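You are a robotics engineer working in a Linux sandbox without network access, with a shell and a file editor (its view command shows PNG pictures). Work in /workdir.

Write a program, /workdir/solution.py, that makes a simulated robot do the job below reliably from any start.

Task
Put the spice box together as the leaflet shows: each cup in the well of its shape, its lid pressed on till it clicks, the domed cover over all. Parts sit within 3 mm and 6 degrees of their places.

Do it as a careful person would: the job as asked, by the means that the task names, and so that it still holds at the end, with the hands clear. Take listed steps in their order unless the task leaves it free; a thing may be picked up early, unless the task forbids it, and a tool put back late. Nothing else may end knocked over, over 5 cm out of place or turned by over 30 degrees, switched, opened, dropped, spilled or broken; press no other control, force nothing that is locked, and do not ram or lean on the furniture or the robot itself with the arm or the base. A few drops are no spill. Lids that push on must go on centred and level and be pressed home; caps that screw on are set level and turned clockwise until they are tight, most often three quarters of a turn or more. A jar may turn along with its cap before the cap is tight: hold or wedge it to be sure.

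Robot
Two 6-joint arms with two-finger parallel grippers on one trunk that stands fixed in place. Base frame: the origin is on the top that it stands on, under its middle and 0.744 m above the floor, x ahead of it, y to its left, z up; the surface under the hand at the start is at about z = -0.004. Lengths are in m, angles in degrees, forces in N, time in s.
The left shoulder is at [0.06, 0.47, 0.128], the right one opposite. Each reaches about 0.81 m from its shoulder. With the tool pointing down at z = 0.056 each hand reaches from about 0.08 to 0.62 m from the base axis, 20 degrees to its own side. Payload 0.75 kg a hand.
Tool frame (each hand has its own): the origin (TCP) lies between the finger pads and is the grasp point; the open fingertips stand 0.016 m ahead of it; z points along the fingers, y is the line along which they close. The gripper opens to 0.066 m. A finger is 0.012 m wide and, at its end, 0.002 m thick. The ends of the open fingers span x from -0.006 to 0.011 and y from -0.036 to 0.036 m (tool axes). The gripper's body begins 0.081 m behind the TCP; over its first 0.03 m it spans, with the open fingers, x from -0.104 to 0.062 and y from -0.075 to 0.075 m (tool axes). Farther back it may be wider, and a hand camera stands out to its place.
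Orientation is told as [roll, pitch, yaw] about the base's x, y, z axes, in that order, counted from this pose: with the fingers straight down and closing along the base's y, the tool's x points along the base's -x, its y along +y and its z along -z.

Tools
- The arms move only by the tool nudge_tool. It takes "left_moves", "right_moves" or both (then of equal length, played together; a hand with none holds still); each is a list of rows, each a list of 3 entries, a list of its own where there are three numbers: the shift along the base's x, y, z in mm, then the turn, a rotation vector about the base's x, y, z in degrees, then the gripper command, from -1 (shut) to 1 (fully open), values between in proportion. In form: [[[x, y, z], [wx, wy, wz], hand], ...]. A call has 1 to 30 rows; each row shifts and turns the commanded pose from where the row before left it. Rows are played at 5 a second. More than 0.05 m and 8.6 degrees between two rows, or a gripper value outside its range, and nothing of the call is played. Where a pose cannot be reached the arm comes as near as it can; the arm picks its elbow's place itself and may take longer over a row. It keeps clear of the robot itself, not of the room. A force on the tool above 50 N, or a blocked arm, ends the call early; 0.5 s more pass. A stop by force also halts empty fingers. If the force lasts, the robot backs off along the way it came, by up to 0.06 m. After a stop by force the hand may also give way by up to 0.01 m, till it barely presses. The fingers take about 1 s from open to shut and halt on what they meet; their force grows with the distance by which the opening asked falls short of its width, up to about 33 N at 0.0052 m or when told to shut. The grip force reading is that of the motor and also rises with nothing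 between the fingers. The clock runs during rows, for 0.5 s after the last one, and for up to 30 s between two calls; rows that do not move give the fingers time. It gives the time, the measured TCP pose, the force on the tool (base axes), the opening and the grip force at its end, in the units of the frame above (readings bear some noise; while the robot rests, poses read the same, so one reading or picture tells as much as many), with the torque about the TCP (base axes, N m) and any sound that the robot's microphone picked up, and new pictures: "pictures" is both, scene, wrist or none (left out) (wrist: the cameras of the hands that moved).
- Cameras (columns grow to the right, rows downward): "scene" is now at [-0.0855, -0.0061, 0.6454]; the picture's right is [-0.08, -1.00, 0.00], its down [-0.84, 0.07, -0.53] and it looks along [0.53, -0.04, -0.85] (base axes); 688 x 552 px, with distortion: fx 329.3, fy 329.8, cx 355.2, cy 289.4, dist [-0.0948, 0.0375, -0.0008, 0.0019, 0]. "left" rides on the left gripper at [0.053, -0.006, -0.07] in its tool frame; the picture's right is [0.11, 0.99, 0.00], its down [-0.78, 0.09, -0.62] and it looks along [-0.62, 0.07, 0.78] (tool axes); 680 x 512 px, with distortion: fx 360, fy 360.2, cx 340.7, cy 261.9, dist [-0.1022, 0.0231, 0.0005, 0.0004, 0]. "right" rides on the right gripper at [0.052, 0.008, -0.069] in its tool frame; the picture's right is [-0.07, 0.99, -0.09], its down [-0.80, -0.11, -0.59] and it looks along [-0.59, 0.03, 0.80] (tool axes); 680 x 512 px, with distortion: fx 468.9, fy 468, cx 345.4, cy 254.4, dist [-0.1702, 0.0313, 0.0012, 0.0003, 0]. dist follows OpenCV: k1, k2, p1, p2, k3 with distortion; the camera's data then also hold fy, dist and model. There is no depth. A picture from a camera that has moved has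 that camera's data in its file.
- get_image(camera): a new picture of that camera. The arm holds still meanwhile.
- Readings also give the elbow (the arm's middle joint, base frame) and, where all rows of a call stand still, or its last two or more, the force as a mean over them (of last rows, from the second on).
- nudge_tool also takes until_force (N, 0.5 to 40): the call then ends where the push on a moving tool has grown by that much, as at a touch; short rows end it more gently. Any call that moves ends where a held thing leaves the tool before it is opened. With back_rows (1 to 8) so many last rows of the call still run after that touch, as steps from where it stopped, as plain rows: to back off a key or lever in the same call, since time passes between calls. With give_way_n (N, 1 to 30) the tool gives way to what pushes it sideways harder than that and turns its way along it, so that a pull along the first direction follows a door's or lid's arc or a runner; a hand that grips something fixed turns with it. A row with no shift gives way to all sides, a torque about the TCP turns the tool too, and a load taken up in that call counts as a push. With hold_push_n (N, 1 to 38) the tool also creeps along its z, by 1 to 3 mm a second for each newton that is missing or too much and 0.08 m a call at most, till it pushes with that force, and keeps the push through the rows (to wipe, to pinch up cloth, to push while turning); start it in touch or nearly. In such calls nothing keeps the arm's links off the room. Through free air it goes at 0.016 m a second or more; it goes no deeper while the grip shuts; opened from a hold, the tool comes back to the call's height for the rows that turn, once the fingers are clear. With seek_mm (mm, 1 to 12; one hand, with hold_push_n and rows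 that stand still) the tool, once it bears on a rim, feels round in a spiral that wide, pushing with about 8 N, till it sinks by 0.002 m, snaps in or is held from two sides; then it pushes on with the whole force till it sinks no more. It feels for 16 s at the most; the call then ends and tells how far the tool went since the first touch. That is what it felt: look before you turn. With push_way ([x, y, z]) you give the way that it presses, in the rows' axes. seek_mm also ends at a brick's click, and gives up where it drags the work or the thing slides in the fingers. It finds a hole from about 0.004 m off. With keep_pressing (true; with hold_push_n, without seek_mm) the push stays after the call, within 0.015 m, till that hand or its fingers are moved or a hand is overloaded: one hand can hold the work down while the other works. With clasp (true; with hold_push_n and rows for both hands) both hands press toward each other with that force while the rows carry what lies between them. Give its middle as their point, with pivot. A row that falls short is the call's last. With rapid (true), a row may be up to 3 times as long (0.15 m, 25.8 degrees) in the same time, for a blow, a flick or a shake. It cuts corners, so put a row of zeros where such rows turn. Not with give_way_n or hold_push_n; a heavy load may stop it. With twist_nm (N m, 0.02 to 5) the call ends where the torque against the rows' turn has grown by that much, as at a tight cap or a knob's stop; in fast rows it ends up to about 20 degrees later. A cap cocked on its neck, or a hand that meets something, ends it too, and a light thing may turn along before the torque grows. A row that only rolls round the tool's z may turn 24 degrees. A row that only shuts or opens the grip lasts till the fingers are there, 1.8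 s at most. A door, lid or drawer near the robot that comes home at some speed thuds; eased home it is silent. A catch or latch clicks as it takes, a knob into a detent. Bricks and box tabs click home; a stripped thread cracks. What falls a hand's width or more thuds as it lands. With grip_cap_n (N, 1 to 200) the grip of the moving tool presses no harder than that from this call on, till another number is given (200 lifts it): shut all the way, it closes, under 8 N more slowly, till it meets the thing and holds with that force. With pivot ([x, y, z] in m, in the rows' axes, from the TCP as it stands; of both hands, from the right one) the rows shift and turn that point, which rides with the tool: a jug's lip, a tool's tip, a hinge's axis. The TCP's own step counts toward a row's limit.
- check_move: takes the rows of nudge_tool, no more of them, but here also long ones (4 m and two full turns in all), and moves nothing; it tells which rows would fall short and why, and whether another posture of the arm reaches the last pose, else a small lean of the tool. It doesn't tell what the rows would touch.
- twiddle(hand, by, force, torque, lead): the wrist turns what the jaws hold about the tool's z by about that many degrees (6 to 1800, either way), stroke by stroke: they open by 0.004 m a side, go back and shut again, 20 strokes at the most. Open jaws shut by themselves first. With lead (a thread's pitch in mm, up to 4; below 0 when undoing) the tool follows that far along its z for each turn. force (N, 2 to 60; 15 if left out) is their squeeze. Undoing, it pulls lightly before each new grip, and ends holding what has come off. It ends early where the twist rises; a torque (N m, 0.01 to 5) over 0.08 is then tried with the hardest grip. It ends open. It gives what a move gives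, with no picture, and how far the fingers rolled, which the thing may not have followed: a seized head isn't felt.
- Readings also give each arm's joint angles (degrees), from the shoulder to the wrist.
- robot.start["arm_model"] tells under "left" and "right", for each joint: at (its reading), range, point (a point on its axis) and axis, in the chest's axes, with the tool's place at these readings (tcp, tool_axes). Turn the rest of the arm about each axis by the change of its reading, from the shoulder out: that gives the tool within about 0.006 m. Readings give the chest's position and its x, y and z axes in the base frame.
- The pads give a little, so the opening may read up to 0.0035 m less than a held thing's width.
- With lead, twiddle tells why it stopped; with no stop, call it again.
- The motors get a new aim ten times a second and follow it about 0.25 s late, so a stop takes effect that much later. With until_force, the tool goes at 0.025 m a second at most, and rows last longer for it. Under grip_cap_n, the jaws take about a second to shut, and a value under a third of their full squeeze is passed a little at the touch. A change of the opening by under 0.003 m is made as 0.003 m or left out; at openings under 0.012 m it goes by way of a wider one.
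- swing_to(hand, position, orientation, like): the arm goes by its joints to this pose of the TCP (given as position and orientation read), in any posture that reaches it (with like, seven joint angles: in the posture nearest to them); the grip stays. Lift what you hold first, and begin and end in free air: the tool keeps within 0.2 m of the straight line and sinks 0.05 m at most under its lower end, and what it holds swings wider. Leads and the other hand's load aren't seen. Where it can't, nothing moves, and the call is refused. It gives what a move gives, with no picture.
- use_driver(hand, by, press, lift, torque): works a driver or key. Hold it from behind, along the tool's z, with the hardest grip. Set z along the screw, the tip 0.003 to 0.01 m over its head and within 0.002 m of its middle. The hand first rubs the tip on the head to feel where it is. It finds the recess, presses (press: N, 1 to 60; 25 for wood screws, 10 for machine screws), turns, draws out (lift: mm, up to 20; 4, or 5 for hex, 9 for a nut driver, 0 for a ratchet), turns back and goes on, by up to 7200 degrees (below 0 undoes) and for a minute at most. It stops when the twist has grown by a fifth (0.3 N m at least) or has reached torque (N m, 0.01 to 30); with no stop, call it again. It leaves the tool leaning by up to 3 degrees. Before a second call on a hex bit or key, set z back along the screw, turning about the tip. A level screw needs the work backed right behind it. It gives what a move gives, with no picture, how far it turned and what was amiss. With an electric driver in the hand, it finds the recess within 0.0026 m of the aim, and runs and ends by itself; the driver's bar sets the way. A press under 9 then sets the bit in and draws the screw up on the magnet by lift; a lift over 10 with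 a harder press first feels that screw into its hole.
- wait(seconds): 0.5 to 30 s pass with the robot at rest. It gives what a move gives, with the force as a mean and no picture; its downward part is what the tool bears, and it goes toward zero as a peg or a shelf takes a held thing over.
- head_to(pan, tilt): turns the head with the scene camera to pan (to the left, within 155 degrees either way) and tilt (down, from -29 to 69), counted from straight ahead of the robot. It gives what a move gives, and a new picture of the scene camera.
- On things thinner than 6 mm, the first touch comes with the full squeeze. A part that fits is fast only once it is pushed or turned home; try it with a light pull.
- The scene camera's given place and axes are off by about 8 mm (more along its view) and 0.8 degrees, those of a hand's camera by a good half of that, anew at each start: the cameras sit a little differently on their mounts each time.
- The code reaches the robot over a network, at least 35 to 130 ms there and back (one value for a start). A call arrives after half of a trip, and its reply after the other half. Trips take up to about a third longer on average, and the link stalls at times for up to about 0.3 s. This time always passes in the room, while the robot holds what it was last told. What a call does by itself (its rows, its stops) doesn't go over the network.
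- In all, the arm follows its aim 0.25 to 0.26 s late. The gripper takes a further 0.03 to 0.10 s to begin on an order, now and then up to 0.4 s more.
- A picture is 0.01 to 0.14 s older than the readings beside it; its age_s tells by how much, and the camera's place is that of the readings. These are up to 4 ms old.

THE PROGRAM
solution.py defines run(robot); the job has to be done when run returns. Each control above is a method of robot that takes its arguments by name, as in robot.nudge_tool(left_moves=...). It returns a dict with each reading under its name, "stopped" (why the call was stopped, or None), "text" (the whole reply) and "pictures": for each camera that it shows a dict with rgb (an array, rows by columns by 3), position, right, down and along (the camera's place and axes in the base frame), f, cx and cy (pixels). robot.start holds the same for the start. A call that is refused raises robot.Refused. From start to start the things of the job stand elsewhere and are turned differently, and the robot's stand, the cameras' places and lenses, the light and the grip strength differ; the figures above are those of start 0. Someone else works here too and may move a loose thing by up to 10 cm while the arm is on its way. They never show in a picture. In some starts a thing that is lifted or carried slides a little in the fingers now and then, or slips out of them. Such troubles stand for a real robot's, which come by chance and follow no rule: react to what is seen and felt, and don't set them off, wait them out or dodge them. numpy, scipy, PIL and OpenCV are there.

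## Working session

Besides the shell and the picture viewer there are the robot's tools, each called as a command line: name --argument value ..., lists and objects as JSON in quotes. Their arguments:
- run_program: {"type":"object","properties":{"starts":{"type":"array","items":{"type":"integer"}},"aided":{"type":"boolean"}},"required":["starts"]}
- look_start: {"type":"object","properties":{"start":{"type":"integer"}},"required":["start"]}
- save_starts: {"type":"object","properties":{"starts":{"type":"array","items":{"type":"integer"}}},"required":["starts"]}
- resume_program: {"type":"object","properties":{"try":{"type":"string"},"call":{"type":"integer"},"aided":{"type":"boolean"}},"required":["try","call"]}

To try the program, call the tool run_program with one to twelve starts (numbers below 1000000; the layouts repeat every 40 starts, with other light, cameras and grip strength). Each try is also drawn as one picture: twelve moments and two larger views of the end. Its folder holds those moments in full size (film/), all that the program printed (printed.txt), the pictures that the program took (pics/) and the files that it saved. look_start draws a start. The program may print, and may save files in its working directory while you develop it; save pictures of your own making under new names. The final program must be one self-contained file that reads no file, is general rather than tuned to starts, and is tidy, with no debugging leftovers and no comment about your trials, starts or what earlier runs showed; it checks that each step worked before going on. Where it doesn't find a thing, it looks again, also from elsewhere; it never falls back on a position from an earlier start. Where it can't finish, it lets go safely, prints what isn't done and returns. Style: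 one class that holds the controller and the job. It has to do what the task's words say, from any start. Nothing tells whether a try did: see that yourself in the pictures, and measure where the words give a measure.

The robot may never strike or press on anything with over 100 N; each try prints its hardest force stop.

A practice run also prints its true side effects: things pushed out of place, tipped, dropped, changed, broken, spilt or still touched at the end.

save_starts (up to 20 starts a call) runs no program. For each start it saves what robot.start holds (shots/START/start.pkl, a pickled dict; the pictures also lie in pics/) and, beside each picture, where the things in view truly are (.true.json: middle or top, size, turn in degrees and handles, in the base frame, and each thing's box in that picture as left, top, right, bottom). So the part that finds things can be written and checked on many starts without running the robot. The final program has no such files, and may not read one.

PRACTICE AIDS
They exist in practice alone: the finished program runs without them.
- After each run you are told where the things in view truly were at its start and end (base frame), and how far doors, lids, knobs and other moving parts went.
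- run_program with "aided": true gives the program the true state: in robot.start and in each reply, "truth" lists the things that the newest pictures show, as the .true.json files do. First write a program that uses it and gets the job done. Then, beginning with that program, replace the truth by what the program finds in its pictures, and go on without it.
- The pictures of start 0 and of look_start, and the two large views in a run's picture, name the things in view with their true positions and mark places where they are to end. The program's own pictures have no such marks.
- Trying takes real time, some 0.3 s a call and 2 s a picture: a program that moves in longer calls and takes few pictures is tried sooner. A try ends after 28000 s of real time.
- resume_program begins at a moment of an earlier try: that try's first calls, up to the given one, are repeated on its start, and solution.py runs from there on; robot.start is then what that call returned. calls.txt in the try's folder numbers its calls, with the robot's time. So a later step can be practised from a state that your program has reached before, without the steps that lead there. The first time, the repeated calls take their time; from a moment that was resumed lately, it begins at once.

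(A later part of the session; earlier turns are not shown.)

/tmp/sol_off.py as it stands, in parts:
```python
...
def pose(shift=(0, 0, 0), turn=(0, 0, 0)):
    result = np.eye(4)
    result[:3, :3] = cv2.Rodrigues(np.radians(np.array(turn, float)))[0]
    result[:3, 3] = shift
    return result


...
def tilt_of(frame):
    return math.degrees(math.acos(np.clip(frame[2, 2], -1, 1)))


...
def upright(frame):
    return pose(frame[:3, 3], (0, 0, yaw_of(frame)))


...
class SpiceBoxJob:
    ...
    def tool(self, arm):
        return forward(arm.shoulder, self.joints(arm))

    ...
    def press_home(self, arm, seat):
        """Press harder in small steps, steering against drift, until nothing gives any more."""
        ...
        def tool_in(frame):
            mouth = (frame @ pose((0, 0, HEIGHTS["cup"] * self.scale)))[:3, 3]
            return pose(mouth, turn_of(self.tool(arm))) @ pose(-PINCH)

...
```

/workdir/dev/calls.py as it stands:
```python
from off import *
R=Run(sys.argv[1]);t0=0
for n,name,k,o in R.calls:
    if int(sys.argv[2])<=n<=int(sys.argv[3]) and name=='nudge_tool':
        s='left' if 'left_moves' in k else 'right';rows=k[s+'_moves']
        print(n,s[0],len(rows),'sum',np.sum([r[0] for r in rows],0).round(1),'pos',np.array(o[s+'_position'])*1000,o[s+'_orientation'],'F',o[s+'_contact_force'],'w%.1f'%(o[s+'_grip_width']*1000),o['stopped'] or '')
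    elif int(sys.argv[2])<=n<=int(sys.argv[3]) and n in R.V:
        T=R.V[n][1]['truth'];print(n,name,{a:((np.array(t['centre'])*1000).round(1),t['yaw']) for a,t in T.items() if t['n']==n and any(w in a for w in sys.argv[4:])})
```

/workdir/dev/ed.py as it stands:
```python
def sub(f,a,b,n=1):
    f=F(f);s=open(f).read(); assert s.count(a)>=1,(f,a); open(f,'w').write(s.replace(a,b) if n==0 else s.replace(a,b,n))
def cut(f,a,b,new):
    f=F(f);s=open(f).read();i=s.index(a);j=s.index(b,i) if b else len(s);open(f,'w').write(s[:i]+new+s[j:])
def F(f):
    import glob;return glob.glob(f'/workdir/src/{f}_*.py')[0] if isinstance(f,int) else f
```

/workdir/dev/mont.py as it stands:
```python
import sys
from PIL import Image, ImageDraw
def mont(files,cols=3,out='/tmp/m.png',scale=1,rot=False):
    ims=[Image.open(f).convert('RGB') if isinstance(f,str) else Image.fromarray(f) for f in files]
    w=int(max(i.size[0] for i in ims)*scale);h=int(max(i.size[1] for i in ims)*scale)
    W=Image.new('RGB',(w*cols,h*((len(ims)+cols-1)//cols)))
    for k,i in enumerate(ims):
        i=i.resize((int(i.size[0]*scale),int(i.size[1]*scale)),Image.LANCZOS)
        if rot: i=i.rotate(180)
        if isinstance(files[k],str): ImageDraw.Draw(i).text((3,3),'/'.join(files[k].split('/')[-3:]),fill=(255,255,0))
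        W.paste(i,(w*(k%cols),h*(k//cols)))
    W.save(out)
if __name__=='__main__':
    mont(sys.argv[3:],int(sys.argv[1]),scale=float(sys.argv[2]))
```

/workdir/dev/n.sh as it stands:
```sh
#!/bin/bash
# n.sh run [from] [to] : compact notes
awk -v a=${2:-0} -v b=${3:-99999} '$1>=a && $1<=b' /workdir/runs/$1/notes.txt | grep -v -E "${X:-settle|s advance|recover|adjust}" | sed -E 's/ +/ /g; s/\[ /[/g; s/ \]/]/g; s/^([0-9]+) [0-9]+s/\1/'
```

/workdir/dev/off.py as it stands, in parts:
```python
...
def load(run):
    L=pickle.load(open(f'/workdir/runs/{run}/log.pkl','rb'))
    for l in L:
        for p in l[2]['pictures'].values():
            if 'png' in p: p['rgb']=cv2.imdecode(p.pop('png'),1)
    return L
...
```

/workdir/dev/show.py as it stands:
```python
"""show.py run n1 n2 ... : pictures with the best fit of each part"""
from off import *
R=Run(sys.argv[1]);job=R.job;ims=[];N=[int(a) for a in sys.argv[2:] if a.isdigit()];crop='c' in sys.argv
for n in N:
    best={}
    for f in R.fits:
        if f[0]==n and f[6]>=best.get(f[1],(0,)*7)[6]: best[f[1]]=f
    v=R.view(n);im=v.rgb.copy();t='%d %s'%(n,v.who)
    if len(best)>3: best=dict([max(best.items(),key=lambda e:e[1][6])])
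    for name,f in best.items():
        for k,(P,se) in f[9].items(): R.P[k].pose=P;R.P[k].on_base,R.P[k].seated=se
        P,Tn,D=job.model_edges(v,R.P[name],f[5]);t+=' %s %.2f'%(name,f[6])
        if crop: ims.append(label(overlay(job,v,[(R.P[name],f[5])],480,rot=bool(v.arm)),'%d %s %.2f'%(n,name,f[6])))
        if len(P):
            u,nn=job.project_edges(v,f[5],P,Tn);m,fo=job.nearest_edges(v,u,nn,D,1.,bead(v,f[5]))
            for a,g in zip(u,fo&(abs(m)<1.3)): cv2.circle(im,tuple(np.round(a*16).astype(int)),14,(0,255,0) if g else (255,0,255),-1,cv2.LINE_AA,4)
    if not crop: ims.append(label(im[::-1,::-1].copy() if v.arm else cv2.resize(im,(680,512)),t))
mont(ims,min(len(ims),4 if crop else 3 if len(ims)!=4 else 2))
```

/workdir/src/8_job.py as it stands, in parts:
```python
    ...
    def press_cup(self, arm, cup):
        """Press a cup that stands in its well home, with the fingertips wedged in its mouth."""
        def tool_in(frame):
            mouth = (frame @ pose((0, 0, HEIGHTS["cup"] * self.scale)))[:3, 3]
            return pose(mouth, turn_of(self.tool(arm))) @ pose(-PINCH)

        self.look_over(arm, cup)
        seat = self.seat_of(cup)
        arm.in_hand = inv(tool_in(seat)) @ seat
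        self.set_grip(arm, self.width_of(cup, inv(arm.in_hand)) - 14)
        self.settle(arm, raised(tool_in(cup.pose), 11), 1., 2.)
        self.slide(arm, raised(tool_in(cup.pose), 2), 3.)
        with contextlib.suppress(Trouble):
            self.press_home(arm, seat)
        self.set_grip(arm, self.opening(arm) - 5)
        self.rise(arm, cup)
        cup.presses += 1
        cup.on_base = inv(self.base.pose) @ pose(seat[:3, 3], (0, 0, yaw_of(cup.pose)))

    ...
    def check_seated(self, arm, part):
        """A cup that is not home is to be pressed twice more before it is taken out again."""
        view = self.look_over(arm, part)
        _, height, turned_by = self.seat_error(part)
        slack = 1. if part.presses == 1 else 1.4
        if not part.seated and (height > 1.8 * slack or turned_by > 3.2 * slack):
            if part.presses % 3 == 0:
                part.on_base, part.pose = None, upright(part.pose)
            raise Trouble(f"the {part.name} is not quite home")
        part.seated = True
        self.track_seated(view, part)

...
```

```bash
cd /workdir/dev; cat > /tmp/a.py <<'E'
import sys;sys.path.insert(0,'/workdir/dev')
from off import *
import os
for d in sorted(glob.glob('/workdir/runs/02[0-3]_*')):
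    try: V,fits,calls,end=pickle.load(open(d+'/log.pkl','rb'))
    except Exception as e: continue
    VV={v[0]['n']:v for v in V}
    notes=open(d+'/notes.txt').read().split('\n')
    ns=[int(l.split()[0]) for l in notes if 'seat check_seated' in l]
    done=set()
    for n,pn,guess,spread,reach,T,q,c,w,parts in fits:
        if 'cup' in pn and n in ns and n not in done:
            done.add(n)
            side=VV[n][0]['arm']
            o=[c for c in calls if c[0]<n and c[1]=='nudge_tool'][-1][3]
            r,p,y=o[side+'_orientation'];tool=pose((0,0,0),(0,0,y))@pose(turn=(0,p,0))@pose(turn=(r,0,0))
            if tilt_of(tool)>6 or tilt_of(T)>2.5:
                print(os.path.basename(d),n,pn,side,'q%.2f'%q,'tool up',np.degrees(tool[:2,2]).round(1),'cup up',np.degrees(T[:2,2]).round(1),'close dir',tool[:2,1])
E
python3 /tmp/a.py; python3 show.py 023_start80 203 223 250 358; python3 calls.py 023_start80 200 226 "round spice" base | cut -c1-250
```

```text
020_start13 130 square cup left q0.91 tool up [1.  8.8] cup up [-0.1  3.3] close dir [ 0.99 -0.11]
020_start13 250 oval cup left q0.98 tool up [-16.8  15.5] cup up [-0.5 -0.4] close dir [0.76 0.64]
020_start13 308 hexagonal cup left q0.84 tool up [-5.9  9. ] cup up [-2.   2.3] close dir [0.92 0.4 ]
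020_start14 227 round cup right q0.93 tool up [-6.5 -7.6] cup up [0.1 0.5] close dir [-0.81  0.59]
020_start18 199 round cup left q0.98 tool up [-3.9 -4.9] cup up [ 0.4 -1.1] close dir [0.85 0.52]
020_start3 130 square cup left q0.91 tool up [13.7  0.5] cup up [0.  0.7] close dir [-0.23  0.97]
020_start5 257 oval cup right q0.91 tool up [-0.6  1.3] cup up [-3.3  1.3] close dir [-0.7  -0.71]
021_start17 196 round cup right q0.94 tool up [-2.6 -5.9] cup up [-0.  -0.5] close dir [-0.8  0.6]
021_start40 195 round cup left q0.64 tool up [ 5.7 -9.8] cup up [ 1.1 -0.8] close dir [0.77 0.64]
021_start40 240 round cup left q0.95 tool up [3.7 8.8] cup up [0.6 0.9] close dir [-0.83  0.56]
021_start42 385 hexagonal cup right q0.91 tool up [ -0.7 -10.1] cup up [-0.9 -3.5] close dir [-0.99  0.16]
021_start43 129 square cup left q0.91 tool up [14.5  0.2] cup up [-0.8  0.2] close dir [-0.24  0.97]
021_start46 188 round cup left q0.85 tool up [-1.6 -2.4] cup up [ 1.7 -2.3] close dir [0.91 0.42]
021_start46 252 oval cup right q0.83 tool up [-6.8 -0.6] cup up [-1.9  0. ] close dir [-0.17  0.98]
021_start50 172 square cup left q0.96 tool up [-9.2  7.2] cup up [-0.2 -0.1] close dir [0.76 0.65]
023_start13 158 square cup left q0.81 tool up [-1.4 12.1] cup up [0.  1.1] close dir [ 0.99 -0.11]
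023_start53 163 square cup left q0.96 tool up [-0.   8.9] cup up [-0.2  0.4] close dir [ 0.99 -0.13]
023_start53 292 oval cup right q0.88 tool up [-11.7  -9.2] cup up [-0.3 -0.5] close dir [-0.67  0.74]
023_start53 363 hexagonal cup left q0.88 tool up [-6.   9.2] cup up [0. 0.] close dir [0.93 0.37]
023_start54 265 round cup right q0.93 tool up [ -8.8 -10.5] cup up [-1.  -1.1] close dir [-0.81  0.59]
023_start58 225 round cup left q0.87 tool up [-2.9 -5.6] cup up [-0.4  0.1] close dir [0.84 0.53]
023_start80 223 round cup left q0.58 tool up [  5.5 -10.3] cup up [ 2.3 -0.3] close dir [0.76 0.65]
023_start80 250 round cup left q0.65 tool up [ 11.7 -10.4] cup up [ 1.9 -0.3] close dir [0.58 0.81]
023_start80 281 round cup left q0.53 tool up [  9.1 -12.7] cup up [ 1.5 -0.5] close dir [0.76 0.64]
023_start80 358 round cup left q0.75 tool up [19.9 -8.7] cup up [2.2 0.2] close dir [0.36 0.93]
023_start80 493 hexagonal cup left q0.95 tool up [  5.5 -11. ] cup up [ 1.3 -0.7] close dir [0.78 0.63]
201 l 8 sum [ 8.2 -7.6 -3.1] pos [123.5  10.2  78. ] [2.1, 11.0, -49.2] F [1.6, -0.8, 3.8] w65.5 
202 get_image {'spice box base': (array([155.,  -7.,   3.]), 12.0), 'round spice cup': (array([117.,  17.,  23.]), -17.0)}
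203 get_image {'spice box base': (array([155.,  -7.,   3.]), 12.0), 'round spice cup': (array([117.,  17.,  23.]), -17.0)}
204 l 3 sum [0. 0. 0.] pos [123.5  10.4  78.1] [2.1, 11.1, -49.2] F [1.0, -1.8, 2.9] w24.8 
205 l 7 sum [ -1.   -0.1 -27.5] pos [122.9  10.   50.6] [2.2, 11.1, -49.0] F [0.0, -2.0, 3.8] w24.8 
206 l 2 sum [ 0.3 -1.2 11.7] pos [122.6  10.6  50.8] [2.1, 11.2, -49.5] F [2.3, -14.0, -1.2] w24.8 
207 l 4 sum [ -0.1   1.7 -20.4] pos [122.5  10.8  45.7] [2.2, 11.3, -49.5] F [1.2, -2.7, 7.5] w24.4 
208 l 6 sum [5.7 1.3 5.5] pos [122.1  10.6  45.3] [1.7, 10.9, -49.8] F [-0.8, -4.0, 2.6] w24.4 
209 l 6 sum [  5.6   5.8 -15.6] pos [124.2  11.6  43. ] [2.1, 11.0, -49.5] F [-4.0, 4.1, 11.8] w23.6 
210 l 6 sum [-6.6 -2.1 -4. ] pos [125.6  11.1  41.4] [2.1, 10.9, -49.4] F [0.5, -0.5, 15.0] w23.2 
211 l 6 sum [-13.5   0.2  -3.6] pos [125.8  10.3  40.4] [2.0, 10.7, -49.2] F [4.4, -2.7, 18.2] w23.2 
212 l 7 sum [ 0.4  2.1 -3.2] pos [125.7  10.4  40.3] [1.9, 10.6, -49.3] F [5.8, -9.8, 20.6] w23.2 
213 l 6 sum [-1.   2.4 -3.7] pos [125.6  10.5  40.2] [1.9, 10.7, -49.3] F [4.6, -2.3, 21.9] w23.2 
214 l 6 sum [-0.8  1.4 -3.7] pos [125.2  11.2  39.7] [1.9, 10.8, -49.4] F [4.1, 0.5, 24.5] w23.2 
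215 l 6 sum [ 3.5  0.  -3.7] pos [125.2  11.2  39.7] [1.9, 10.9, -49.4] F [3.1, 0.9, 27.9] w23.1 
216 l 6 sum [ 1.4  0.7 -3.8] pos [125.   11.   39.4] [2.2, 10.6, -49.2] F [4.2, -6.0, 33.3] w23.1 
217 l 6 sum [-1.3  2.4 -3.8] pos [124.9  11.1  39.2] [2.2, 10.6, -49.2] F [5.0, -9.7, 38.7] w23.1 
218 l 3 sum [  8.7 -14.1  36.4] pos [124.7  11.   38.8] [2.2, 10.6, -49.3] F [-0.2, 3.4, 2.7] w22.9 
219 l 3 sum [0. 0. 0.] pos [124.3  11.7  38.2] [2.3, 10.9, -49.2] F [0.8, -1.4, 2.1] w18.1 
220 l 7 sum [ 0.9 -3.9 39.3] pos [124.   12.5  63.3] [2.4, 11.1, -49.3] F [1.2, 0.5, -6.0] w18.1 
221 l 5 sum [-8.6 12.5 19. ] pos [117.5  21.1  85.7] [2.6, 11.4, -49.1] F [2.0, -9.6, -3.6] w18.1 
222 l 3 sum [0. 0. 0.] pos [116.   20.8  86. ] [2.6, 11.5, -49.1] F [3.3, -10.5, -1.6] w65.7 
223 get_image {'spice box base': (array([155.,  -7.,   3.]), 12.0), 'round spice cup': (array([118.,  17.,  19.]), -16.0)}
224 l 5 sum [ 0.1 -0.8 47.1] pos [116.   20.8 129.6] [2.8, 11.6, -48.6] F [1.3, 0.6, -5.4] w65.7 
225 get_image {'spice box base': (array([155.,  -7.,   3.]), 12.0), 'round spice cup': (array([118.,  17.,  19.]), -16.0)}
```

View /tmp/m.png

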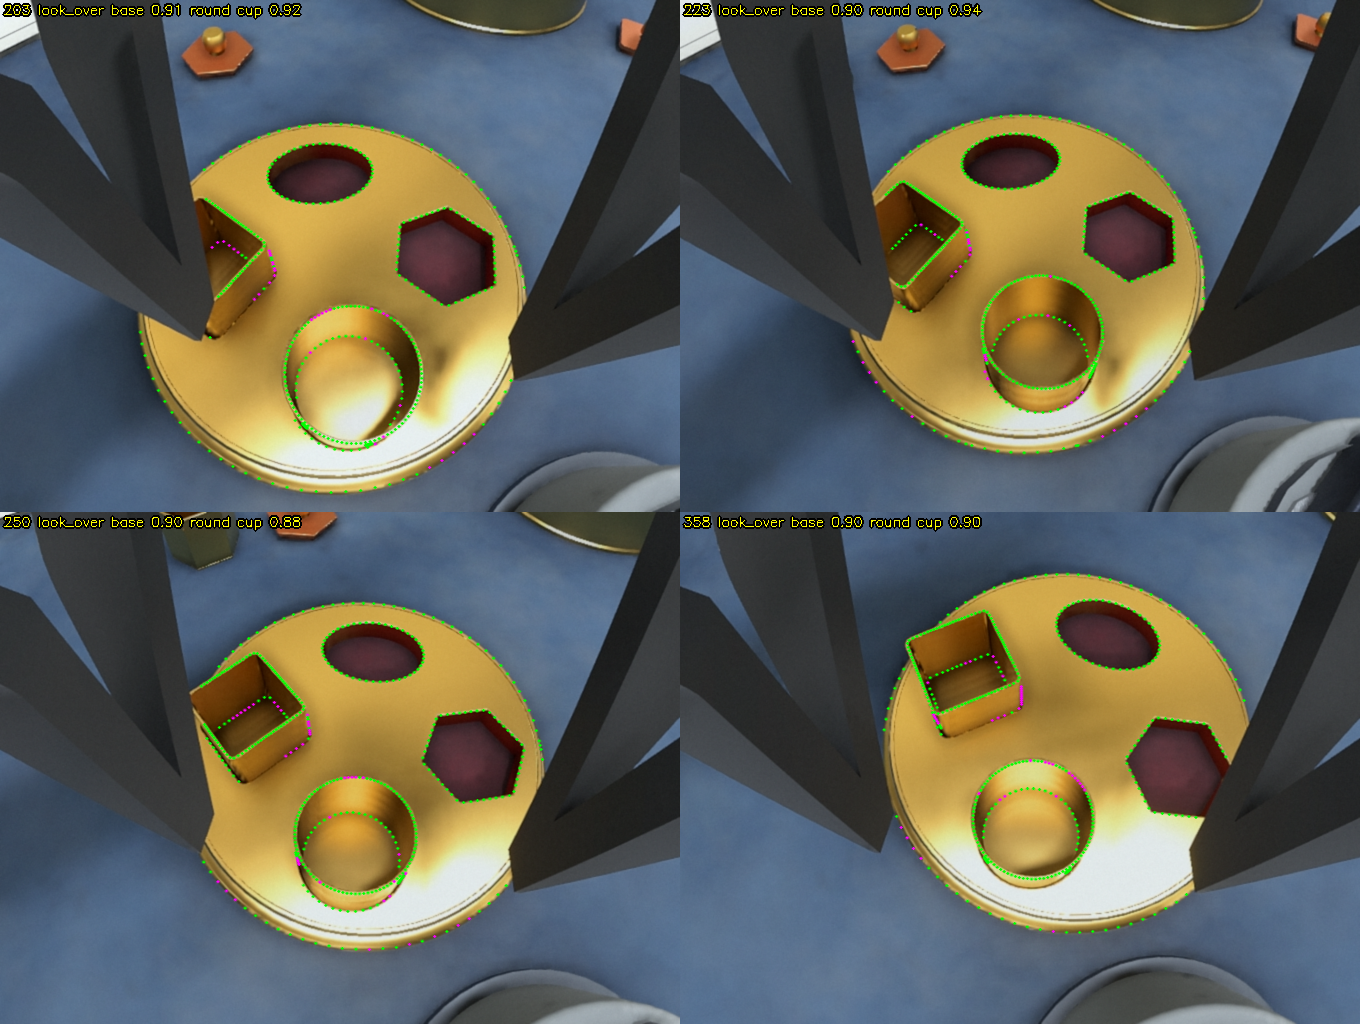

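```bash
cd /workdir/dev; cat res.py; cat mk.sh; ls; grep -n "press_home\|press_cup\|def press" *.py | head
```

```text
"""res.py RUN N : writes dev/r.py, which restores the job's state at picture N of that run"""
from off import *
import base64
R=Run(sys.argv[1]);n=int(sys.argv[2]);st=R.V[n][1]
rd={}
for c in R.calls:
    if c[0]<=n: rd.update(c[3])
open('/workdir/dev/r.py','w').write('''import base64
ST,RD=pickle.loads(base64.b64decode(%r))
def extra(job): pass
_init=Dev.__init__
def init(s,r):
    cam=dict(right=[1,0,0],down=[0,1,0],along=[0,0,1],position=[0,0,0])
    r.start={**RD,**r.start,'pictures':dict(left=cam,right=cam)};r.n=%d;_init(s,r)
def again(j):
    P={p.name:p for p in j.parts}
    for n,(T,se) in ST['parts'].items(): P[n].pose=T;P[n].on_base,P[n].seated=se
    for a,b in zip(j.arms,ST['arms']):
        a.offsets,a.mount_error,a.shoulder,h,a.in_hand,a.mount=b;a.held=h and P[h];a.grip=-1. if h else 1.;a.command=a.command+sag(j.joints(a))
    j.head_error,j.scale,j.table=ST['glob'];j.leaflet,j.table_edges,j.strays,j.grey,j.blue=ST['extra']
    all(j.attempt(j.install,p) for p in [p for p in j.parts if not p.seated][:%d]);j.attempt(j.withdraw)
Dev.__init__=init;Dev.run=again
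'''%(base64.b64encode(pickle.dumps((st,rd))).decode(),n,int(sys.argv[3])))
#!/bin/bash
# mk.sh [extra.py] : development build;  mk.sh final : plain build
cd /workdir; cat src/[0-8]_*.py > solution.py
[ "$1" = final ] && exit
echo "TRACE='$(cat dev/trace.txt)'" >> solution.py
cat dev/wrap.py >> solution.py
if [ -n "$1" ]; then cat dev/$1 >> solution.py; else echo "def extra(job): pass" >> solution.py; fi
python3 -m py_compile solution.py
a10.py
a2.py
a3.py
a4.py
a5.py
a6.py
a7.py
a8.py
a9.py
b0.py
c1.py
c2.py
c3.py
c4.py
c5.py
cal.pkl
cal2.pkl
calls.py
d1.py
d2.py
d3.py
d4.py
d5.py
d6.py
e1.py
e2.py
ed.py
fits.pkl
g1.py
g2.py
g3.py
g4.py
g5.py
g6.py
g7.py
g8.py
h1.py
mk.sh
mont.py
n.sh
off.py
p1.py
p2.py
p3.py
q.py
r.py
res.py
s1.py
s2.py
show.py
sum.py
trace.txt
truth.py
v0.py
wrap.py
x1.py
x2.py
x3.py
x4.py
x5.py
x6.py
x7.py
xlib.py
wrap.py:39:    def press(s,arm,goal,h,push,*a,**k):
```

```bash
cd /workdir/dev; cat > /tmp/e.py <<'E'
import sys;sys.path.insert(0,'/workdir/dev')
from ed import *
sub(8,'''        """Press a cup that stands in its well home, with the fingertips wedged in its mouth."""
''','''        """Press a cup that stands in its well home, with the fingertips wedged in its mouth.

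        If an earlier pressing has left it leaning, it is also pushed back upright.
        """
''')
sub(8,"""        with contextlib.suppress(Trouble):
            self.press_home(arm, seat)
""","""        righting = (tool_in(seat) - tool_in(cup.pose))[:3, 3] * (1, 1, 0) * (cup.presses % 3)
        with contextlib.suppress(Trouble):
            self.press_home(arm, pose(righting) @ seat)
""")
E
python3 /tmp/e.py; python3 res.py 023_start80 225 1; sed -i "s/^    all(j.attempt/    j.cups['round'].presses=1\n    all(j.attempt/" r.py; ./mk.sh r.py; grep -n "^ *22[3-6]" /workdir/runs/023_start80/calls.txt | cut -c1-100
```

```text
223:223 289.2 s get_image
224:224 291.0 s nudge_tool
225:225 291.0 s get_image
226:226 291.5 s check_move
```

resume_program --try "023_start80" --call 225 --aided true

```text
start 80: the program ran to its end; ended at 338 s after 34 calls; force stops 0; side effects: none; picture: runs/024_start80/film.png
truly, at the start (base frame, m): spice box base middle [0.155, -0.007, 0.003], turned 12.0 degrees; round spice cup middle [0.219, 0.346, 0.012], turned -72.0 degrees; square spice cup middle [0.09, 0.151, 0.012], turned 101.0 degrees; hexagonal spice cup middle [0.314, 0.013, 0.012], turned 30.0 degrees; oval spice cup middle [0.294, 0.22, 0.012], turned -147.0 degrees; domed cover middle [0.272, -0.248, 0.043], turned -70.0 degrees; round copper lid middle [0.17, 0.233, 0.005], turned 120.0 degrees; square copper lid middle [0.152, -0.274, 0.005], turned 27.0 degrees; hexagonal copper lid middle [0.305, -0.045, 0.005], turned 57.0 degrees; oval copper lid middle [0.051, -0.289, 0.005], turned 82.0 degrees; leaflet middle [0.508, 0.073, 0.126], turned -91.0 degrees
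truly, at the end (base frame, m): spice box base middle [0.155, -0.007, 0.003], turned 12.0 degrees; round spice cup middle [0.117, 0.017, 0.018], turned -16.0 degrees; square spice cup middle [0.179, 0.031, 0.017], turned 13.0 degrees; hexagonal spice cup middle [0.314, 0.013, 0.012], turned 30.0 degrees; oval spice cup middle [0.294, 0.22, 0.012], turned -147.0 degrees; domed cover middle [0.272, -0.248, 0.043], turned -70.0 degrees; round copper lid middle [0.17, 0.233, 0.005], turned 120.0 degrees; square copper lid middle [0.152, -0.274, 0.005], turned 27.0 degrees; hexagonal copper lid middle [0.305, -0.045, 0.005], turned 57.0 degrees; oval copper lid middle [0.051, -0.289, 0.005], turned 82.0 degrees
```

```bash
cd /workdir/dev; X='adjust|settle' ./n.sh 024_start80 | cut -c1-160; python3 calls.py 024_start80 230 260 "round spice" | cut -c1-200
```

```text
225 advance round cup
230 PLAN round cup left e2.8 lean-12 final [117.7 16.9] [118.3 17.4] 0.8s
232 press_cup left round cup
233 track base q0.95/271 [-0.2 -0.6 -0.] [0.1 -0. 0.2] z0.2
233 seat look_over q0.83 [0.6 1.3 5.2]
240 press 8 [0.6 -1.9 8.2] F [3.3 -12.3 3.]
241 press 12 [0.6 -1.8 8.2] F [-0.3 6.5 9.5]
242 press 16 [-0.3 -1.7 7.3] F [0.8 -4.4 14.5]
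243 press 18 [-0.9 -1.7 6.3] F [-0.3 -2.8 14.9]
244 press 20 [-0.9 -1.8 6.3] F [-2.4 -0.9 17.2]
245 press 24 [-1.2 -1.7 6.] F [-2.2 -4.9 21.5]
246 press 28 [-1.2 -1.6 6.] F [-2. 0.6 22.7]
247 press 32 [-1.9 -1. 5.4] F [-1.1 -10.5 28.5]
248 press 34 [-1.9 -0.9 5.3] F [-5.1 10.4 27.6]
249 press 38 [-1.9 -0.9 5.3] F [-4.1 0.7 31.9]
250 press 42 [-1.8 -1. 5.3] F [-4.9 3.7 36.6]
251 press 46 [-1.7 -1. 5.3] F [-5.6 7.1 37.8]
257 track base q0.89/272 [0.1 1.1 0.2] [0. 0. -0.3] z0.4
257 seat look_over q0.90 [0.6 -1.1 2.6]
257 seat check_seated q0.90 [0.6 -1.1 2.6]
257 sits round cup q0.92/129 [-0.3 -0.1 -0.1] [0.3 -0.2 0.]
259 real 42
231 l 7 sum [ 14.7 -10.1 -63.2] pos [127.5   7.   81.1] [0.8, 14.7, -35.1] F [-0.4, -2.3, 3.6] w65.7 
232 get_image {'round spice cup': (array([118.,  17.,  19.]), -16.0)}
233 get_image {'round spice cup': (array([118.,  17.,  19.]), -16.0)}
234 l 3 sum [0. 0. 0.] pos [127.2   8.1  78.3] [0.8, 14.7, -35.1] F [-0.3, -0.4, 1.8] w24.4 
235 l 8 sum [ -2.7   1.2 -26.8] pos [127.5   9.7  54.5] [0.3, 13.9, -35.0] F [1.2, -1.5, 3.0] w24.4 
236 l 3 sum [-0.6  0.3 -1.7] pos [126.5  11.   51.9] [0.3, 14.3, -35.3] F [-1.4, 2.4, 2.4] w24.4 
237 l 3 sum [ 0.6 -3.6  2.7] pos [126.3  11.1  51.4] [0.3, 14.4, -35.5] F [-2.0, 10.9, 0.9] w24.4 
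238 l 2 sum [ 0.5 -0.  -1.2] pos [127.3  10.4  50.5] [0.6, 14.4, -35.2] F [-2.8, 13.0, -0.3] w24.4 
239 l 6 sum [ -5.9   3.1 -14.1] pos [125.4   9.7  42.2] [0.3, 14.1, -35.5] F [1.2, 0.4, 4.6] w24.4 
240 l 8 sum [-2.7  3.6  6.4] pos [122.5  13.   42.9] [0.3, 14.0, -35.5] F [3.3, -12.3, 3.0] w24.4 
241 l 6 sum [  3.8   2.3 -11.2] pos [122.6  12.9  42.9] [0.5, 14.3, -35.4] F [-0.3, 6.5, 9.5] w24.4 
242 l 6 sum [-1.9  6.6 -7.3] pos [121.8  13.1  41.9] [0.3, 14.4, -35.7] F [0.8, -4.4, 14.5] w24.6 
243 l 6 sum [ 4.2  1.  -3. ] pos [121.1  13.   41. ] [0.4, 14.3, -35.6] F [-0.3, -2.8, 14.9] w24.8 
244 l 6 sum [ 6.  -2.8  0.4] pos [121.1  12.9  41. ] [0.4, 14.4, -36.0] F [-2.4, -0.9, 17.2] w24.6 
245 l 6 sum [-1.   5.9 -6.9] pos [120.8  13.1  40.7] [0.3, 14.3, -36.0] F [-2.2, -4.9, 21.5] w24.8 
246 l 6 sum [ 3.5 -2.9 -0.8] pos [120.8  13.1  40.7] [0.4, 14.3, -36.0] F [-2.0, 0.6, 22.7] w24.6 
247 l 6 sum [-1.6  5.7 -6.8] pos [120.   13.7  40.1] [0.4, 14.2, -36.0] F [-1.1, -10.5, 28.5] w24.8 
248 l 6 sum [ 5.2 -4.3  0.9] pos [120.   13.7  40. ] [0.5, 14.3, -36.0] F [-5.1, 10.4, 27.6] w24.6 
249 l 6 sum [ 0.4  1.3 -3.7] pos [120.   13.7  40. ] [0.5, 14.3, -36.0] F [-4.1, 0.7, 31.9] w24.4 
250 l 6 sum [ 0.4  1.5 -3.6] pos [120.1  13.7  40. ] [0.5, 14.3, -36.0] F [-4.9, 3.7, 36.6] w24.6 
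251 l 6 sum [-0.3  1.4 -3.6] pos [120.2  13.7  40. ] [0.5, 14.2, -36.0] F [-5.6, 7.1, 37.8] w24.6 
252 l 3 sum [-16.9 -15.9  41.1] pos [119.9  13.4  39.7] [0.6, 14.2, -35.8] F [1.4, -2.6, 3.9] w24.3 
253 l 3 sum [0. 0. 0.] pos [120.7  13.7  39.8] [0.7, 14.0, -35.9] F [0.4, -0.6, 0.5] w19.3 
254 l 7 sum [ 1.6 -5.1 40. ] pos [121.7  11.6  67.8] [0.7, 13.5, -35.8] F [1.5, -3.8, -4.3] w19.3 
255 l 5 sum [-12.4   3.2  26.7] pos [112.   14.8  94.5] [0.5, 13.1, -35.8] F [0.9, 0.6, -4.8] w19.3 
256 l 3 sum [0. 0. 0.] pos [111.   14.3  96. ] [0.6, 13.1, -35.9] F [-0.3, 2.4, -4.4] w65.5 
257 get_image {'round spice cup': (array([117.,  17.,  18.]), -16.0)}
258 l 21 sum [120.9 466.   77.6] pos [231.  474.  189.4] [2.0, -1.2, -3.3] F [4.5, -1.2, 3.9] w65.5 
```

```bash
cd /workdir/dev; cat > /tmp/e.py <<'E'
import sys;sys.path.insert(0,'/workdir/dev')
from ed import *
sub(8,"slack = 1. if part.presses == 1 else 1.4","slack = (1.4, 1., 1.4, 1.6)[min(part.presses, 3)]")
sub(8," * (1, 1, 0) * (cup.presses % 3)"," * (1, 1, 0) * (cup.presses % 3 > 0)")
E
python3 /tmp/e.py; ./mk.sh; awk 'length>100' ../src/*.py
```

```text
(no output)
```

run_program --starts '[13,81,82,83,84,85,86,87,88,89,95,120]' --aided true

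```text
start 13: the program ran to its end; ended at 772 s after 569 calls; force stops 1, the hardest at 50 N; side effects: none; picture: runs/025_start13/film.png
truly, at the start (base frame, m): spice box base middle [0.438, 0.017, 0.004], turned -3.0 degrees; round spice cup middle [0.43, 0.135, 0.013], turned 45.0 degrees; square spice cup middle [0.384, 0.23, 0.013], turned -97.0 degrees; hexagonal spice cup middle [0.413, 0.367, 0.013], turned 86.0 degrees; oval spice cup middle [0.342, 0.431, 0.013], turned 122.0 degrees; domed cover middle [0.365, -0.189, 0.044], turned 167.0 degrees; round copper lid middle [0.267, 0.042, 0.006], turned 23.0 degrees; square copper lid middle [0.292, -0.013, 0.006], turned -95.0 degrees; hexagonal copper lid middle [0.178, -0.35, 0.006], turned -35.0 degrees; oval copper lid middle [0.189, 0.189, 0.006], turned 76.0 degrees; leaflet middle [0.639, 0.01, 0.13], turned -94.0 degrees
truly, at the end (base frame, m): spice box base middle [0.438, 0.017, 0.004], turned -3.0 degrees; round spice cup middle [0.408, 0.05, 0.018], turned 42.0 degrees; square spice cup middle [0.472, 0.047, 0.018], turned -93.0 degrees; hexagonal spice cup middle [0.405, -0.013, 0.018], turned 57.0 degrees; domed cover middle [0.437, 0.016, 0.052], turned 164.0 degrees; round copper lid middle [0.408, 0.05, 0.04], turned 48.0 degrees; square copper lid middle [0.472, 0.047, 0.04], turned -93.0 degrees; oval copper lid middle [0.468, -0.016, 0.04], turned -139.0 degrees
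The spice box is put together.

start 81: the program ran to its end; ended at 720 s after 550 calls; force stops 0; side effects: none; picture: runs/025_start81/film.png
truly, at the start (base frame, m): spice box base middle [0.331, -0.061, 0.002], turned -82.0 degrees; round spice cup middle [0.442, -0.034, 0.011], turned 119.0 degrees; square spice cup middle [0.195, 0.066, 0.011], turned -110.0 degrees; hexagonal spice cup middle [0.474, 0.017, 0.011], turned 148.0 degrees; oval spice cup middle [0.385, 0.142, 0.011], turned 175.0 degrees; domed cover middle [0.334, -0.351, 0.042], turned 45.0 degrees; round copper lid middle [0.134, -0.328, 0.004], turned 97.0 degrees; square copper lid middle [0.357, 0.293, 0.004], turned -139.0 degrees; hexagonal copper lid middle [0.282, -0.193, 0.004], turned 69.0 degrees; oval copper lid middle [0.161, -0.228, 0.004], turned -7.0 degrees; leaflet middle [0.603, -0.193, 0.127], turned -103.0 degrees
truly, at the end (base frame, m): spice box base middle [0.331, -0.061, 0.002], turned -82.0 degrees; square spice cup middle [0.367, -0.088, 0.016], turned -172.0 degrees; oval spice cup middle [0.303, -0.098, 0.016], turned -37.0 degrees; domed cover middle [0.33, -0.061, 0.051], turned 69.0 degrees; square copper lid middle [0.367, -0.088, 0.039], turned 98.0 degrees; hexagonal copper lid middle [0.294, -0.034, 0.039], turned 99.0 degrees
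The spice box is put together.

start 82: the program ran to its end; ended at 791 s after 610 calls; force stops 0; side effects: none; picture: runs/025_start82/film.png
truly, at the start (base frame, m): spice box base middle [0.408, -0.074, 0.0], turned -162.0 degrees; round spice cup middle [0.176, 0.33, 0.009], turned 37.0 degrees; square spice cup middle [0.364, 0.27, 0.009], turned -93.0 degrees; hexagonal spice cup middle [0.399, 0.124, 0.009], turned -48.0 degrees; oval spice cup middle [0.206, 0.071, 0.009], turned 11.0 degrees; domed cover middle [0.403, -0.314, 0.04], turned -176.0 degrees; round copper lid middle [0.223, -0.403, 0.002], turned 37.0 degrees; square copper lid middle [0.241, -0.126, 0.002], turned -48.0 degrees; hexagonal copper lid middle [0.423, 0.376, 0.002], turned 60.0 degrees; oval copper lid middle [0.219, -0.002, 0.002], turned 57.0 degrees; leaflet middle [0.632, -0.061, 0.127], turned -80.0 degrees
truly, at the end (base frame, m): spice box base middle [0.407, -0.074, 0.0], turned -162.0 degrees; round spice cup middle [0.447, -0.095, 0.014], turned -78.0 degrees; square spice cup middle [0.385, -0.114, 0.014], turned 108.0 degrees; hexagonal spice cup middle [0.426, -0.033, 0.014], turned -42.0 degrees; oval spice cup middle [0.366, -0.054, 0.014], turned 63.0 degrees; domed cover middle [0.407, -0.074, 0.048], turned -159.0 degrees; round copper lid middle [0.447, -0.095, 0.037], turned -83.0 degrees; square copper lid middle [0.385, -0.114, 0.037], turned -71.0 degrees; hexagonal copper lid middle [0.426, -0.033, 0.037], turned 78.0 degrees; oval copper lid middle [0.366, -0.054, 0.037], turned 63.0 degrees
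Trouble: the square cup is not where it was
The spice box is put together.

start 83: the program ran to its end; ended at 860 s after 647 calls; force stops 0; side effects: none; picture: runs/025_start83/film.png
truly, at the start (base frame, m): spice box base middle [0.094, 0.153, 0.003], turned -170.0 degrees; round spice cup middle [0.408, 0.281, 0.012], turned -170.0 degrees; square spice cup middle [0.277, 0.164, 0.012], turned -15.0 degrees; hexagonal spice cup middle [0.353, 0.341, 0.012], turned 170.0 degrees; oval spice cup middle [0.409, 0.084, 0.012], turned 163.0 degrees; domed cover middle [0.317, -0.162, 0.043], turned -171.0 degrees; round copper lid middle [0.244, 0.368, 0.005], turned 6.0 degrees; square copper lid middle [0.051, -0.143, 0.005], turned -24.0 degrees; hexagonal copper lid middle [0.21, 0.014, 0.005], turned -45.0 degrees; oval copper lid middle [-0.014, -0.171, 0.005], turned -16.0 degrees
truly, at the end (base frame, m): spice box base middle [0.094, 0.153, 0.003], turned -170.0 degrees; domed cover middle [0.094, 0.153, 0.051], turned -176.0 degrees
The spice box is put together.

start 84: the program ran to its end; ended at 771 s after 595 calls; force stops 0; side effects: none; picture: runs/025_start84/film.png
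truly, at the start (base frame, m): spice box base middle [0.36, 0.015, 0.002], turned -10.0 degrees; round spice cup middle [0.1, 0.171, 0.011], turned -110.0 degrees; square spice cup middle [0.325, 0.174, 0.011], turned -15.0 degrees; hexagonal spice cup middle [0.507, 0.302, 0.011], turned -90.0 degrees; oval spice cup middle [0.461, 0.155, 0.011], turned -98.0 degrees; domed cover middle [0.244, -0.203, 0.043], turned -93.0 degrees; round copper lid middle [0.187, -0.027, 0.004], turned 143.0 degrees; square copper lid middle [0.35, -0.342, 0.004], turned -149.0 degrees; hexagonal copper lid middle [0.024, -0.183, 0.004], turned 98.0 degrees; oval copper lid middle [0.159, 0.349, 0.004], turned -40.0 degrees; leaflet middle [0.568, -0.125, 0.119], turned -108.0 degrees
truly, at the end (base frame, m): spice box base middle [0.36, 0.016, 0.002], turned -10.0 degrees; square spice cup middle [0.397, 0.042, 0.016], turned -9.0 degrees; hexagonal spice cup middle [0.321, -0.01, 0.016], turned -130.0 degrees; oval spice cup middle [0.386, -0.023, 0.016], turned -146.0 degrees; domed cover middle [0.36, 0.016, 0.051], turned -73.0 degrees; round copper lid middle [0.333, 0.054, 0.039], turned 149.0 degrees; square copper lid middle [0.397, 0.042, 0.039], turned 170.0 degrees; oval copper lid middle [0.386, -0.023, 0.039], turned -148.0 degrees
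Trouble: the round cup is not quite home
Trouble: the hexagonal cup is not where it was
The spice box is put together.

start 85: the program ran to its end; ended at 750 s after 584 calls; force stops 0; side effects: none; picture: runs/025_start85/film.png
truly, at the start (base frame, m): spice box base middle [0.341, -0.096, 0.002], turned 92.0 degrees; round spice cup middle [0.175, -0.069, 0.011], turned 175.0 degrees; square spice cup middle [0.202, 0.275, 0.011], turned -109.0 degrees; hexagonal spice cup middle [0.344, 0.093, 0.011], turned -121.0 degrees; oval spice cup middle [0.217, 0.087, 0.011], turned 107.0 degrees; domed cover middle [0.365, -0.365, 0.043], turned 134.0 degrees; round copper lid middle [0.127, 0.049, 0.004], turned -119.0 degrees; square copper lid middle [0.183, -0.345, 0.004], turned 36.0 degrees; hexagonal copper lid middle [0.199, 0.335, 0.004], turned 95.0 degrees; oval copper lid middle [0.071, -0.28, 0.004], turned 151.0 degrees
truly, at the end (base frame, m): spice box base middle [0.341, -0.096, 0.002], turned 92.0 degrees; round spice cup middle [0.309, -0.129, 0.016], turned 162.0 degrees; square spice cup middle [0.308, -0.064, 0.016], turned 91.0 degrees; hexagonal spice cup middle [0.375, -0.128, 0.016], turned -88.0 degrees; domed cover middle [0.341, -0.096, 0.052], turned 168.0 degrees; round copper lid middle [0.309, -0.129, 0.04], turned -178.0 degrees; square copper lid middle [0.308, -0.064, 0.04], turned -179.0 degrees; hexagonal copper lid middle [0.375, -0.128, 0.04], turned 152.0 degrees
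Trouble: the hexagonal cup has tilted in the fingers
The spice box is put together.

start 86: the program ran to its end; ended at 876 s after 602 calls; force stops 0; side effects: none; picture: runs/025_start86/film.png
truly, at the start (base frame, m): spice box base middle [0.232, 0.006, 0.006], turned -35.0 degrees; round spice cup middle [0.239, 0.284, 0.015], turned -23.0 degrees; square spice cup middle [0.312, 0.231, 0.015], turned 158.0 degrees; hexagonal spice cup middle [0.058, 0.147, 0.015], turned 103.0 degrees; oval spice cup middle [0.415, -0.025, 0.015], turned 26.0 degrees; domed cover middle [0.35, -0.286, 0.046], turned 85.0 degrees; round copper lid middle [0.069, -0.342, 0.008], turned -85.0 degrees; square copper lid middle [0.343, -0.144, 0.008], turned -118.0 degrees; hexagonal copper lid middle [0.2, -0.289, 0.008], turned -74.0 degrees; oval copper lid middle [0.118, 0.326, 0.008], turned -95.0 degrees; leaflet middle [0.559, -0.049, 0.132], turned -96.0 degrees
truly, at the end (base frame, m): spice box base middle [0.232, 0.007, 0.006], turned -35.0 degrees; round spice cup middle [0.224, 0.052, 0.02], turned -57.0 degrees; square spice cup middle [0.276, 0.015, 0.02], turned 146.0 degrees; hexagonal spice cup middle [0.187, -0.001, 0.02], turned 26.0 degrees; oval spice cup middle [0.24, -0.037, 0.02], turned -170.0 degrees; domed cover middle [0.358, -0.401, 0.046], turned 85.0 degrees; round copper lid middle [0.224, 0.052, 0.043], turned 166.0 degrees; square copper lid middle [0.276, 0.015, 0.043], turned -34.0 degrees; hexagonal copper lid middle [0.187, -0.001, 0.043], turned -153.0 degrees; oval copper lid middle [0.24, -0.037, 0.043], turned 11.0 degrees
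Trouble: the base is not where it was
Trouble: the base is not where it was
Trouble: the base is not where it was
Trouble: the base is not where it was
Trouble: the base is not where it was
Trouble: the base is not where it was
Trouble: the base is not where it was
Trouble: the base is not where it was
Not in place: cover

start 87: the program ran to its end; ended at 694 s after 549 calls; force stops 0; side effects: none; picture: runs/025_start87/film.png
truly, at the start (base frame, m): spice box base middle [0.337, 0.019, 0.002], turned 50.0 degrees; round spice cup middle [0.374, 0.328, 0.011], turned -62.0 degrees; square spice cup middle [0.412, 0.38, 0.011], turned -26.0 degrees; hexagonal spice cup middle [0.462, 0.277, 0.011], turned -44.0 degrees; oval spice cup middle [0.263, 0.203, 0.011], turned 59.0 degrees; domed cover middle [0.265, -0.304, 0.042], turned 162.0 degrees; round copper lid middle [0.145, -0.105, 0.004], turned 61.0 degrees; square copper lid middle [0.142, 0.118, 0.004], turned 87.0 degrees; hexagonal copper lid middle [0.369, -0.164, 0.004], turned 91.0 degrees; oval copper lid middle [0.483, 0.185, 0.004], turned 96.0 degrees; leaflet middle [0.626, 0.002, 0.129], turned -104.0 degrees
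truly, at the end (base frame, m): spice box base middle [0.336, 0.019, 0.002], turned 50.0 degrees; round spice cup middle [0.292, 0.014, 0.016], turned -102.0 degrees; square spice cup middle [0.333, 0.064, 0.016], turned -130.0 degrees; hexagonal spice cup middle [0.34, -0.026, 0.016], turned 169.0 degrees; oval spice cup middle [0.381, 0.022, 0.016], turned 94.0 degrees; domed cover middle [0.336, 0.018, 0.051], turned -177.0 degrees; round copper lid middle [0.292, 0.015, 0.039], turned 97.0 degrees; square copper lid middle [0.333, 0.064, 0.039], turned 140.0 degrees; hexagonal copper lid middle [0.34, -0.026, 0.039], turned 169.0 degrees; oval copper lid middle [0.381, 0.022, 0.039], turned 95.0 degrees
The spice box is put together.

start 88: the program ran to its end; ended at 713 s after 547 calls; force stops 0; side effects: none; picture: runs/025_start88/film.png
truly, at the start (base frame, m): spice box base middle [0.282, 0.104, 0.008], turned -87.0 degrees; round spice cup middle [0.184, 0.278, 0.017], turned -93.0 degrees; square spice cup middle [0.416, 0.029, 0.017], turned -30.0 degrees; hexagonal spice cup middle [0.412, 0.331, 0.017], turned -13.0 degrees; oval spice cup middle [0.367, 0.247, 0.017], turned -28.0 degrees; domed cover middle [0.397, -0.17, 0.049], turned -92.0 degrees; round copper lid middle [0.085, -0.126, 0.009], turned 58.0 degrees; square copper lid middle [0.446, 0.265, 0.009], turned -17.0 degrees; hexagonal copper lid middle [0.17, 0.01, 0.009], turned -117.0 degrees; oval copper lid middle [0.314, -0.291, 0.009], turned -20.0 degrees; leaflet middle [0.62, 0.148, 0.132], turned -98.0 degrees
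truly, at the end (base frame, m): spice box base middle [0.282, 0.104, 0.008], turned -87.0 degrees; round spice cup middle [0.314, 0.139, 0.022], turned -16.0 degrees; square spice cup middle [0.317, 0.072, 0.022], turned 3.0 degrees; hexagonal spice cup middle [0.248, 0.136, 0.022], turned -27.0 degrees; oval spice cup middle [0.25, 0.07, 0.022], turned -41.0 degrees; domed cover middle [0.282, 0.103, 0.058], turned -75.0 degrees; round copper lid middle [0.314, 0.139, 0.046], turned 136.0 degrees; square copper lid middle [0.317, 0.072, 0.046], turned 3.0 degrees; hexagonal copper lid middle [0.248, 0.136, 0.046], turned -88.0 degrees; oval copper lid middle [0.25, 0.07, 0.046], turned -42.0 degrees
The spice box is put together.

start 89: the program ran to its end; ended at 750 s after 568 calls; force stops 0; side effects: none; picture: runs/025_start89/film.png
truly, at the start (base frame, m): spice box base middle [0.216, 0.076, 0.002], turned -65.0 degrees; round spice cup middle [0.189, 0.21, 0.011], turned 110.0 degrees; square spice cup middle [0.241, 0.284, 0.011], turned 108.0 degrees; hexagonal spice cup middle [0.168, 0.355, 0.011], turned 102.0 degrees; oval spice cup middle [0.335, 0.283, 0.011], turned -84.0 degrees; domed cover middle [0.343, -0.283, 0.041], turned -162.0 degrees; round copper lid middle [0.283, -0.105, 0.003], turned -17.0 degrees; square copper lid middle [0.386, 0.052, 0.003], turned 20.0 degrees; hexagonal copper lid middle [0.217, -0.319, 0.003], turned 69.0 degrees; oval copper lid middle [0.362, 0.207, 0.003], turned 106.0 degrees; leaflet middle [0.594, -0.072, 0.122], turned -83.0 degrees
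truly, at the end (base frame, m): spice box base middle [0.216, 0.076, 0.001], turned -65.0 degrees; round spice cup middle [0.231, 0.118, 0.015], turned 105.0 degrees; square spice cup middle [0.259, 0.06, 0.015], turned 115.0 degrees; hexagonal spice cup middle [0.173, 0.091, 0.015], turned -65.0 degrees; oval spice cup middle [0.2, 0.034, 0.015], turned -20.0 degrees; domed cover middle [0.215, 0.075, 0.05], turned -92.0 degrees; round copper lid middle [0.231, 0.118, 0.038], turned -7.0 degrees; square copper lid middle [0.259, 0.06, 0.038], turned 26.0 degrees; oval copper lid middle [0.2, 0.034, 0.038], turned 158.0 degrees
The spice box is put together.

start 95: the program ran to its end; ended at 723 s after 566 calls; force stops 1, the hardest at 52 N; side effects: none; picture: runs/025_start95/film.png
truly, at the start (base frame, m): spice box base middle [0.316, -0.023, 0.007], turned 115.0 degrees; round spice cup middle [0.239, 0.118, 0.016], turned 155.0 degrees; square spice cup middle [0.441, -0.095, 0.016], turned 99.0 degrees; hexagonal spice cup middle [0.385, 0.189, 0.016], turned -13.0 degrees; oval spice cup middle [0.302, 0.154, 0.016], turned -175.0 degrees; domed cover middle [0.394, -0.296, 0.047], turned -82.0 degrees; round copper lid middle [0.14, 0.066, 0.009], turned -69.0 degrees; square copper lid middle [0.145, 0.183, 0.009], turned -84.0 degrees; hexagonal copper lid middle [0.147, -0.127, 0.009], turned 47.0 degrees; oval copper lid middle [0.287, -0.183, 0.009], turned -57.0 degrees; leaflet middle [0.608, 0.02, 0.142], turned -79.0 degrees
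truly, at the end (base frame, m): spice box base middle [0.316, -0.022, 0.007], turned 116.0 degrees; round spice cup middle [0.302, -0.064, 0.021], turned 166.0 degrees; hexagonal spice cup middle [0.36, -0.036, 0.021], turned -4.0 degrees; oval spice cup middle [0.331, 0.021, 0.021], turned 161.0 degrees; domed cover middle [0.316, -0.023, 0.056], turned -58.0 degrees; round copper lid middle [0.302, -0.064, 0.044], turned -56.0 degrees; square copper lid middle [0.274, -0.007, 0.044], turned -63.0 degrees; hexagonal copper lid middle [0.36, -0.036, 0.044], turned 56.0 degrees; oval copper lid middle [0.331, 0.021, 0.044], turned -19.0 degrees
Trouble: the oval cup is not where it was
The spice box is put together.

start 120: the program ran to its end; ended at 807 s after 580 calls; force stops 0; side effects: none; picture: runs/025_start120/film.png
truly, at the start (base frame, m): spice box base middle [0.155, -0.007, 0.003], turned 12.0 degrees; round spice cup middle [0.219, 0.346, 0.012], turned -72.0 degrees; square spice cup middle [0.09, 0.151, 0.012], turned 101.0 degrees; hexagonal spice cup middle [0.314, 0.013, 0.012], turned 30.0 degrees; oval spice cup middle [0.294, 0.22, 0.012], turned -147.0 degrees; domed cover middle [0.272, -0.248, 0.043], turned -70.0 degrees; round copper lid middle [0.17, 0.233, 0.005], turned 120.0 degrees; square copper lid middle [0.152, -0.274, 0.005], turned 27.0 degrees; hexagonal copper lid middle [0.305, -0.045, 0.005], turned 57.0 degrees; oval copper lid middle [0.051, -0.289, 0.005], turned 82.0 degrees; leaflet middle [0.508, 0.073, 0.126], turned -91.0 degrees
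truly, at the end (base frame, m): spice box base middle [0.155, -0.007, 0.003], turned 13.0 degrees; round spice cup middle [0.118, 0.017, 0.017], turned -14.0 degrees; square spice cup middle [0.179, 0.031, 0.017], turned 13.0 degrees; hexagonal spice cup middle [0.132, -0.045, 0.017], turned 13.0 degrees; oval spice cup middle [0.194, -0.03, 0.017], turned -123.0 degrees; domed cover middle [0.155, -0.007, 0.051], turned -25.0 degrees; round copper lid middle [0.118, 0.017, 0.04], turned 104.0 degrees; square copper lid middle [0.179, 0.031, 0.04], turned 103.0 degrees; hexagonal copper lid middle [0.132, -0.045, 0.04], turned 14.0 degrees; oval copper lid middle [0.194, -0.03, 0.04], turned 58.0 degrees
Trouble: the cover is not where it was
The spice box is put together.
```

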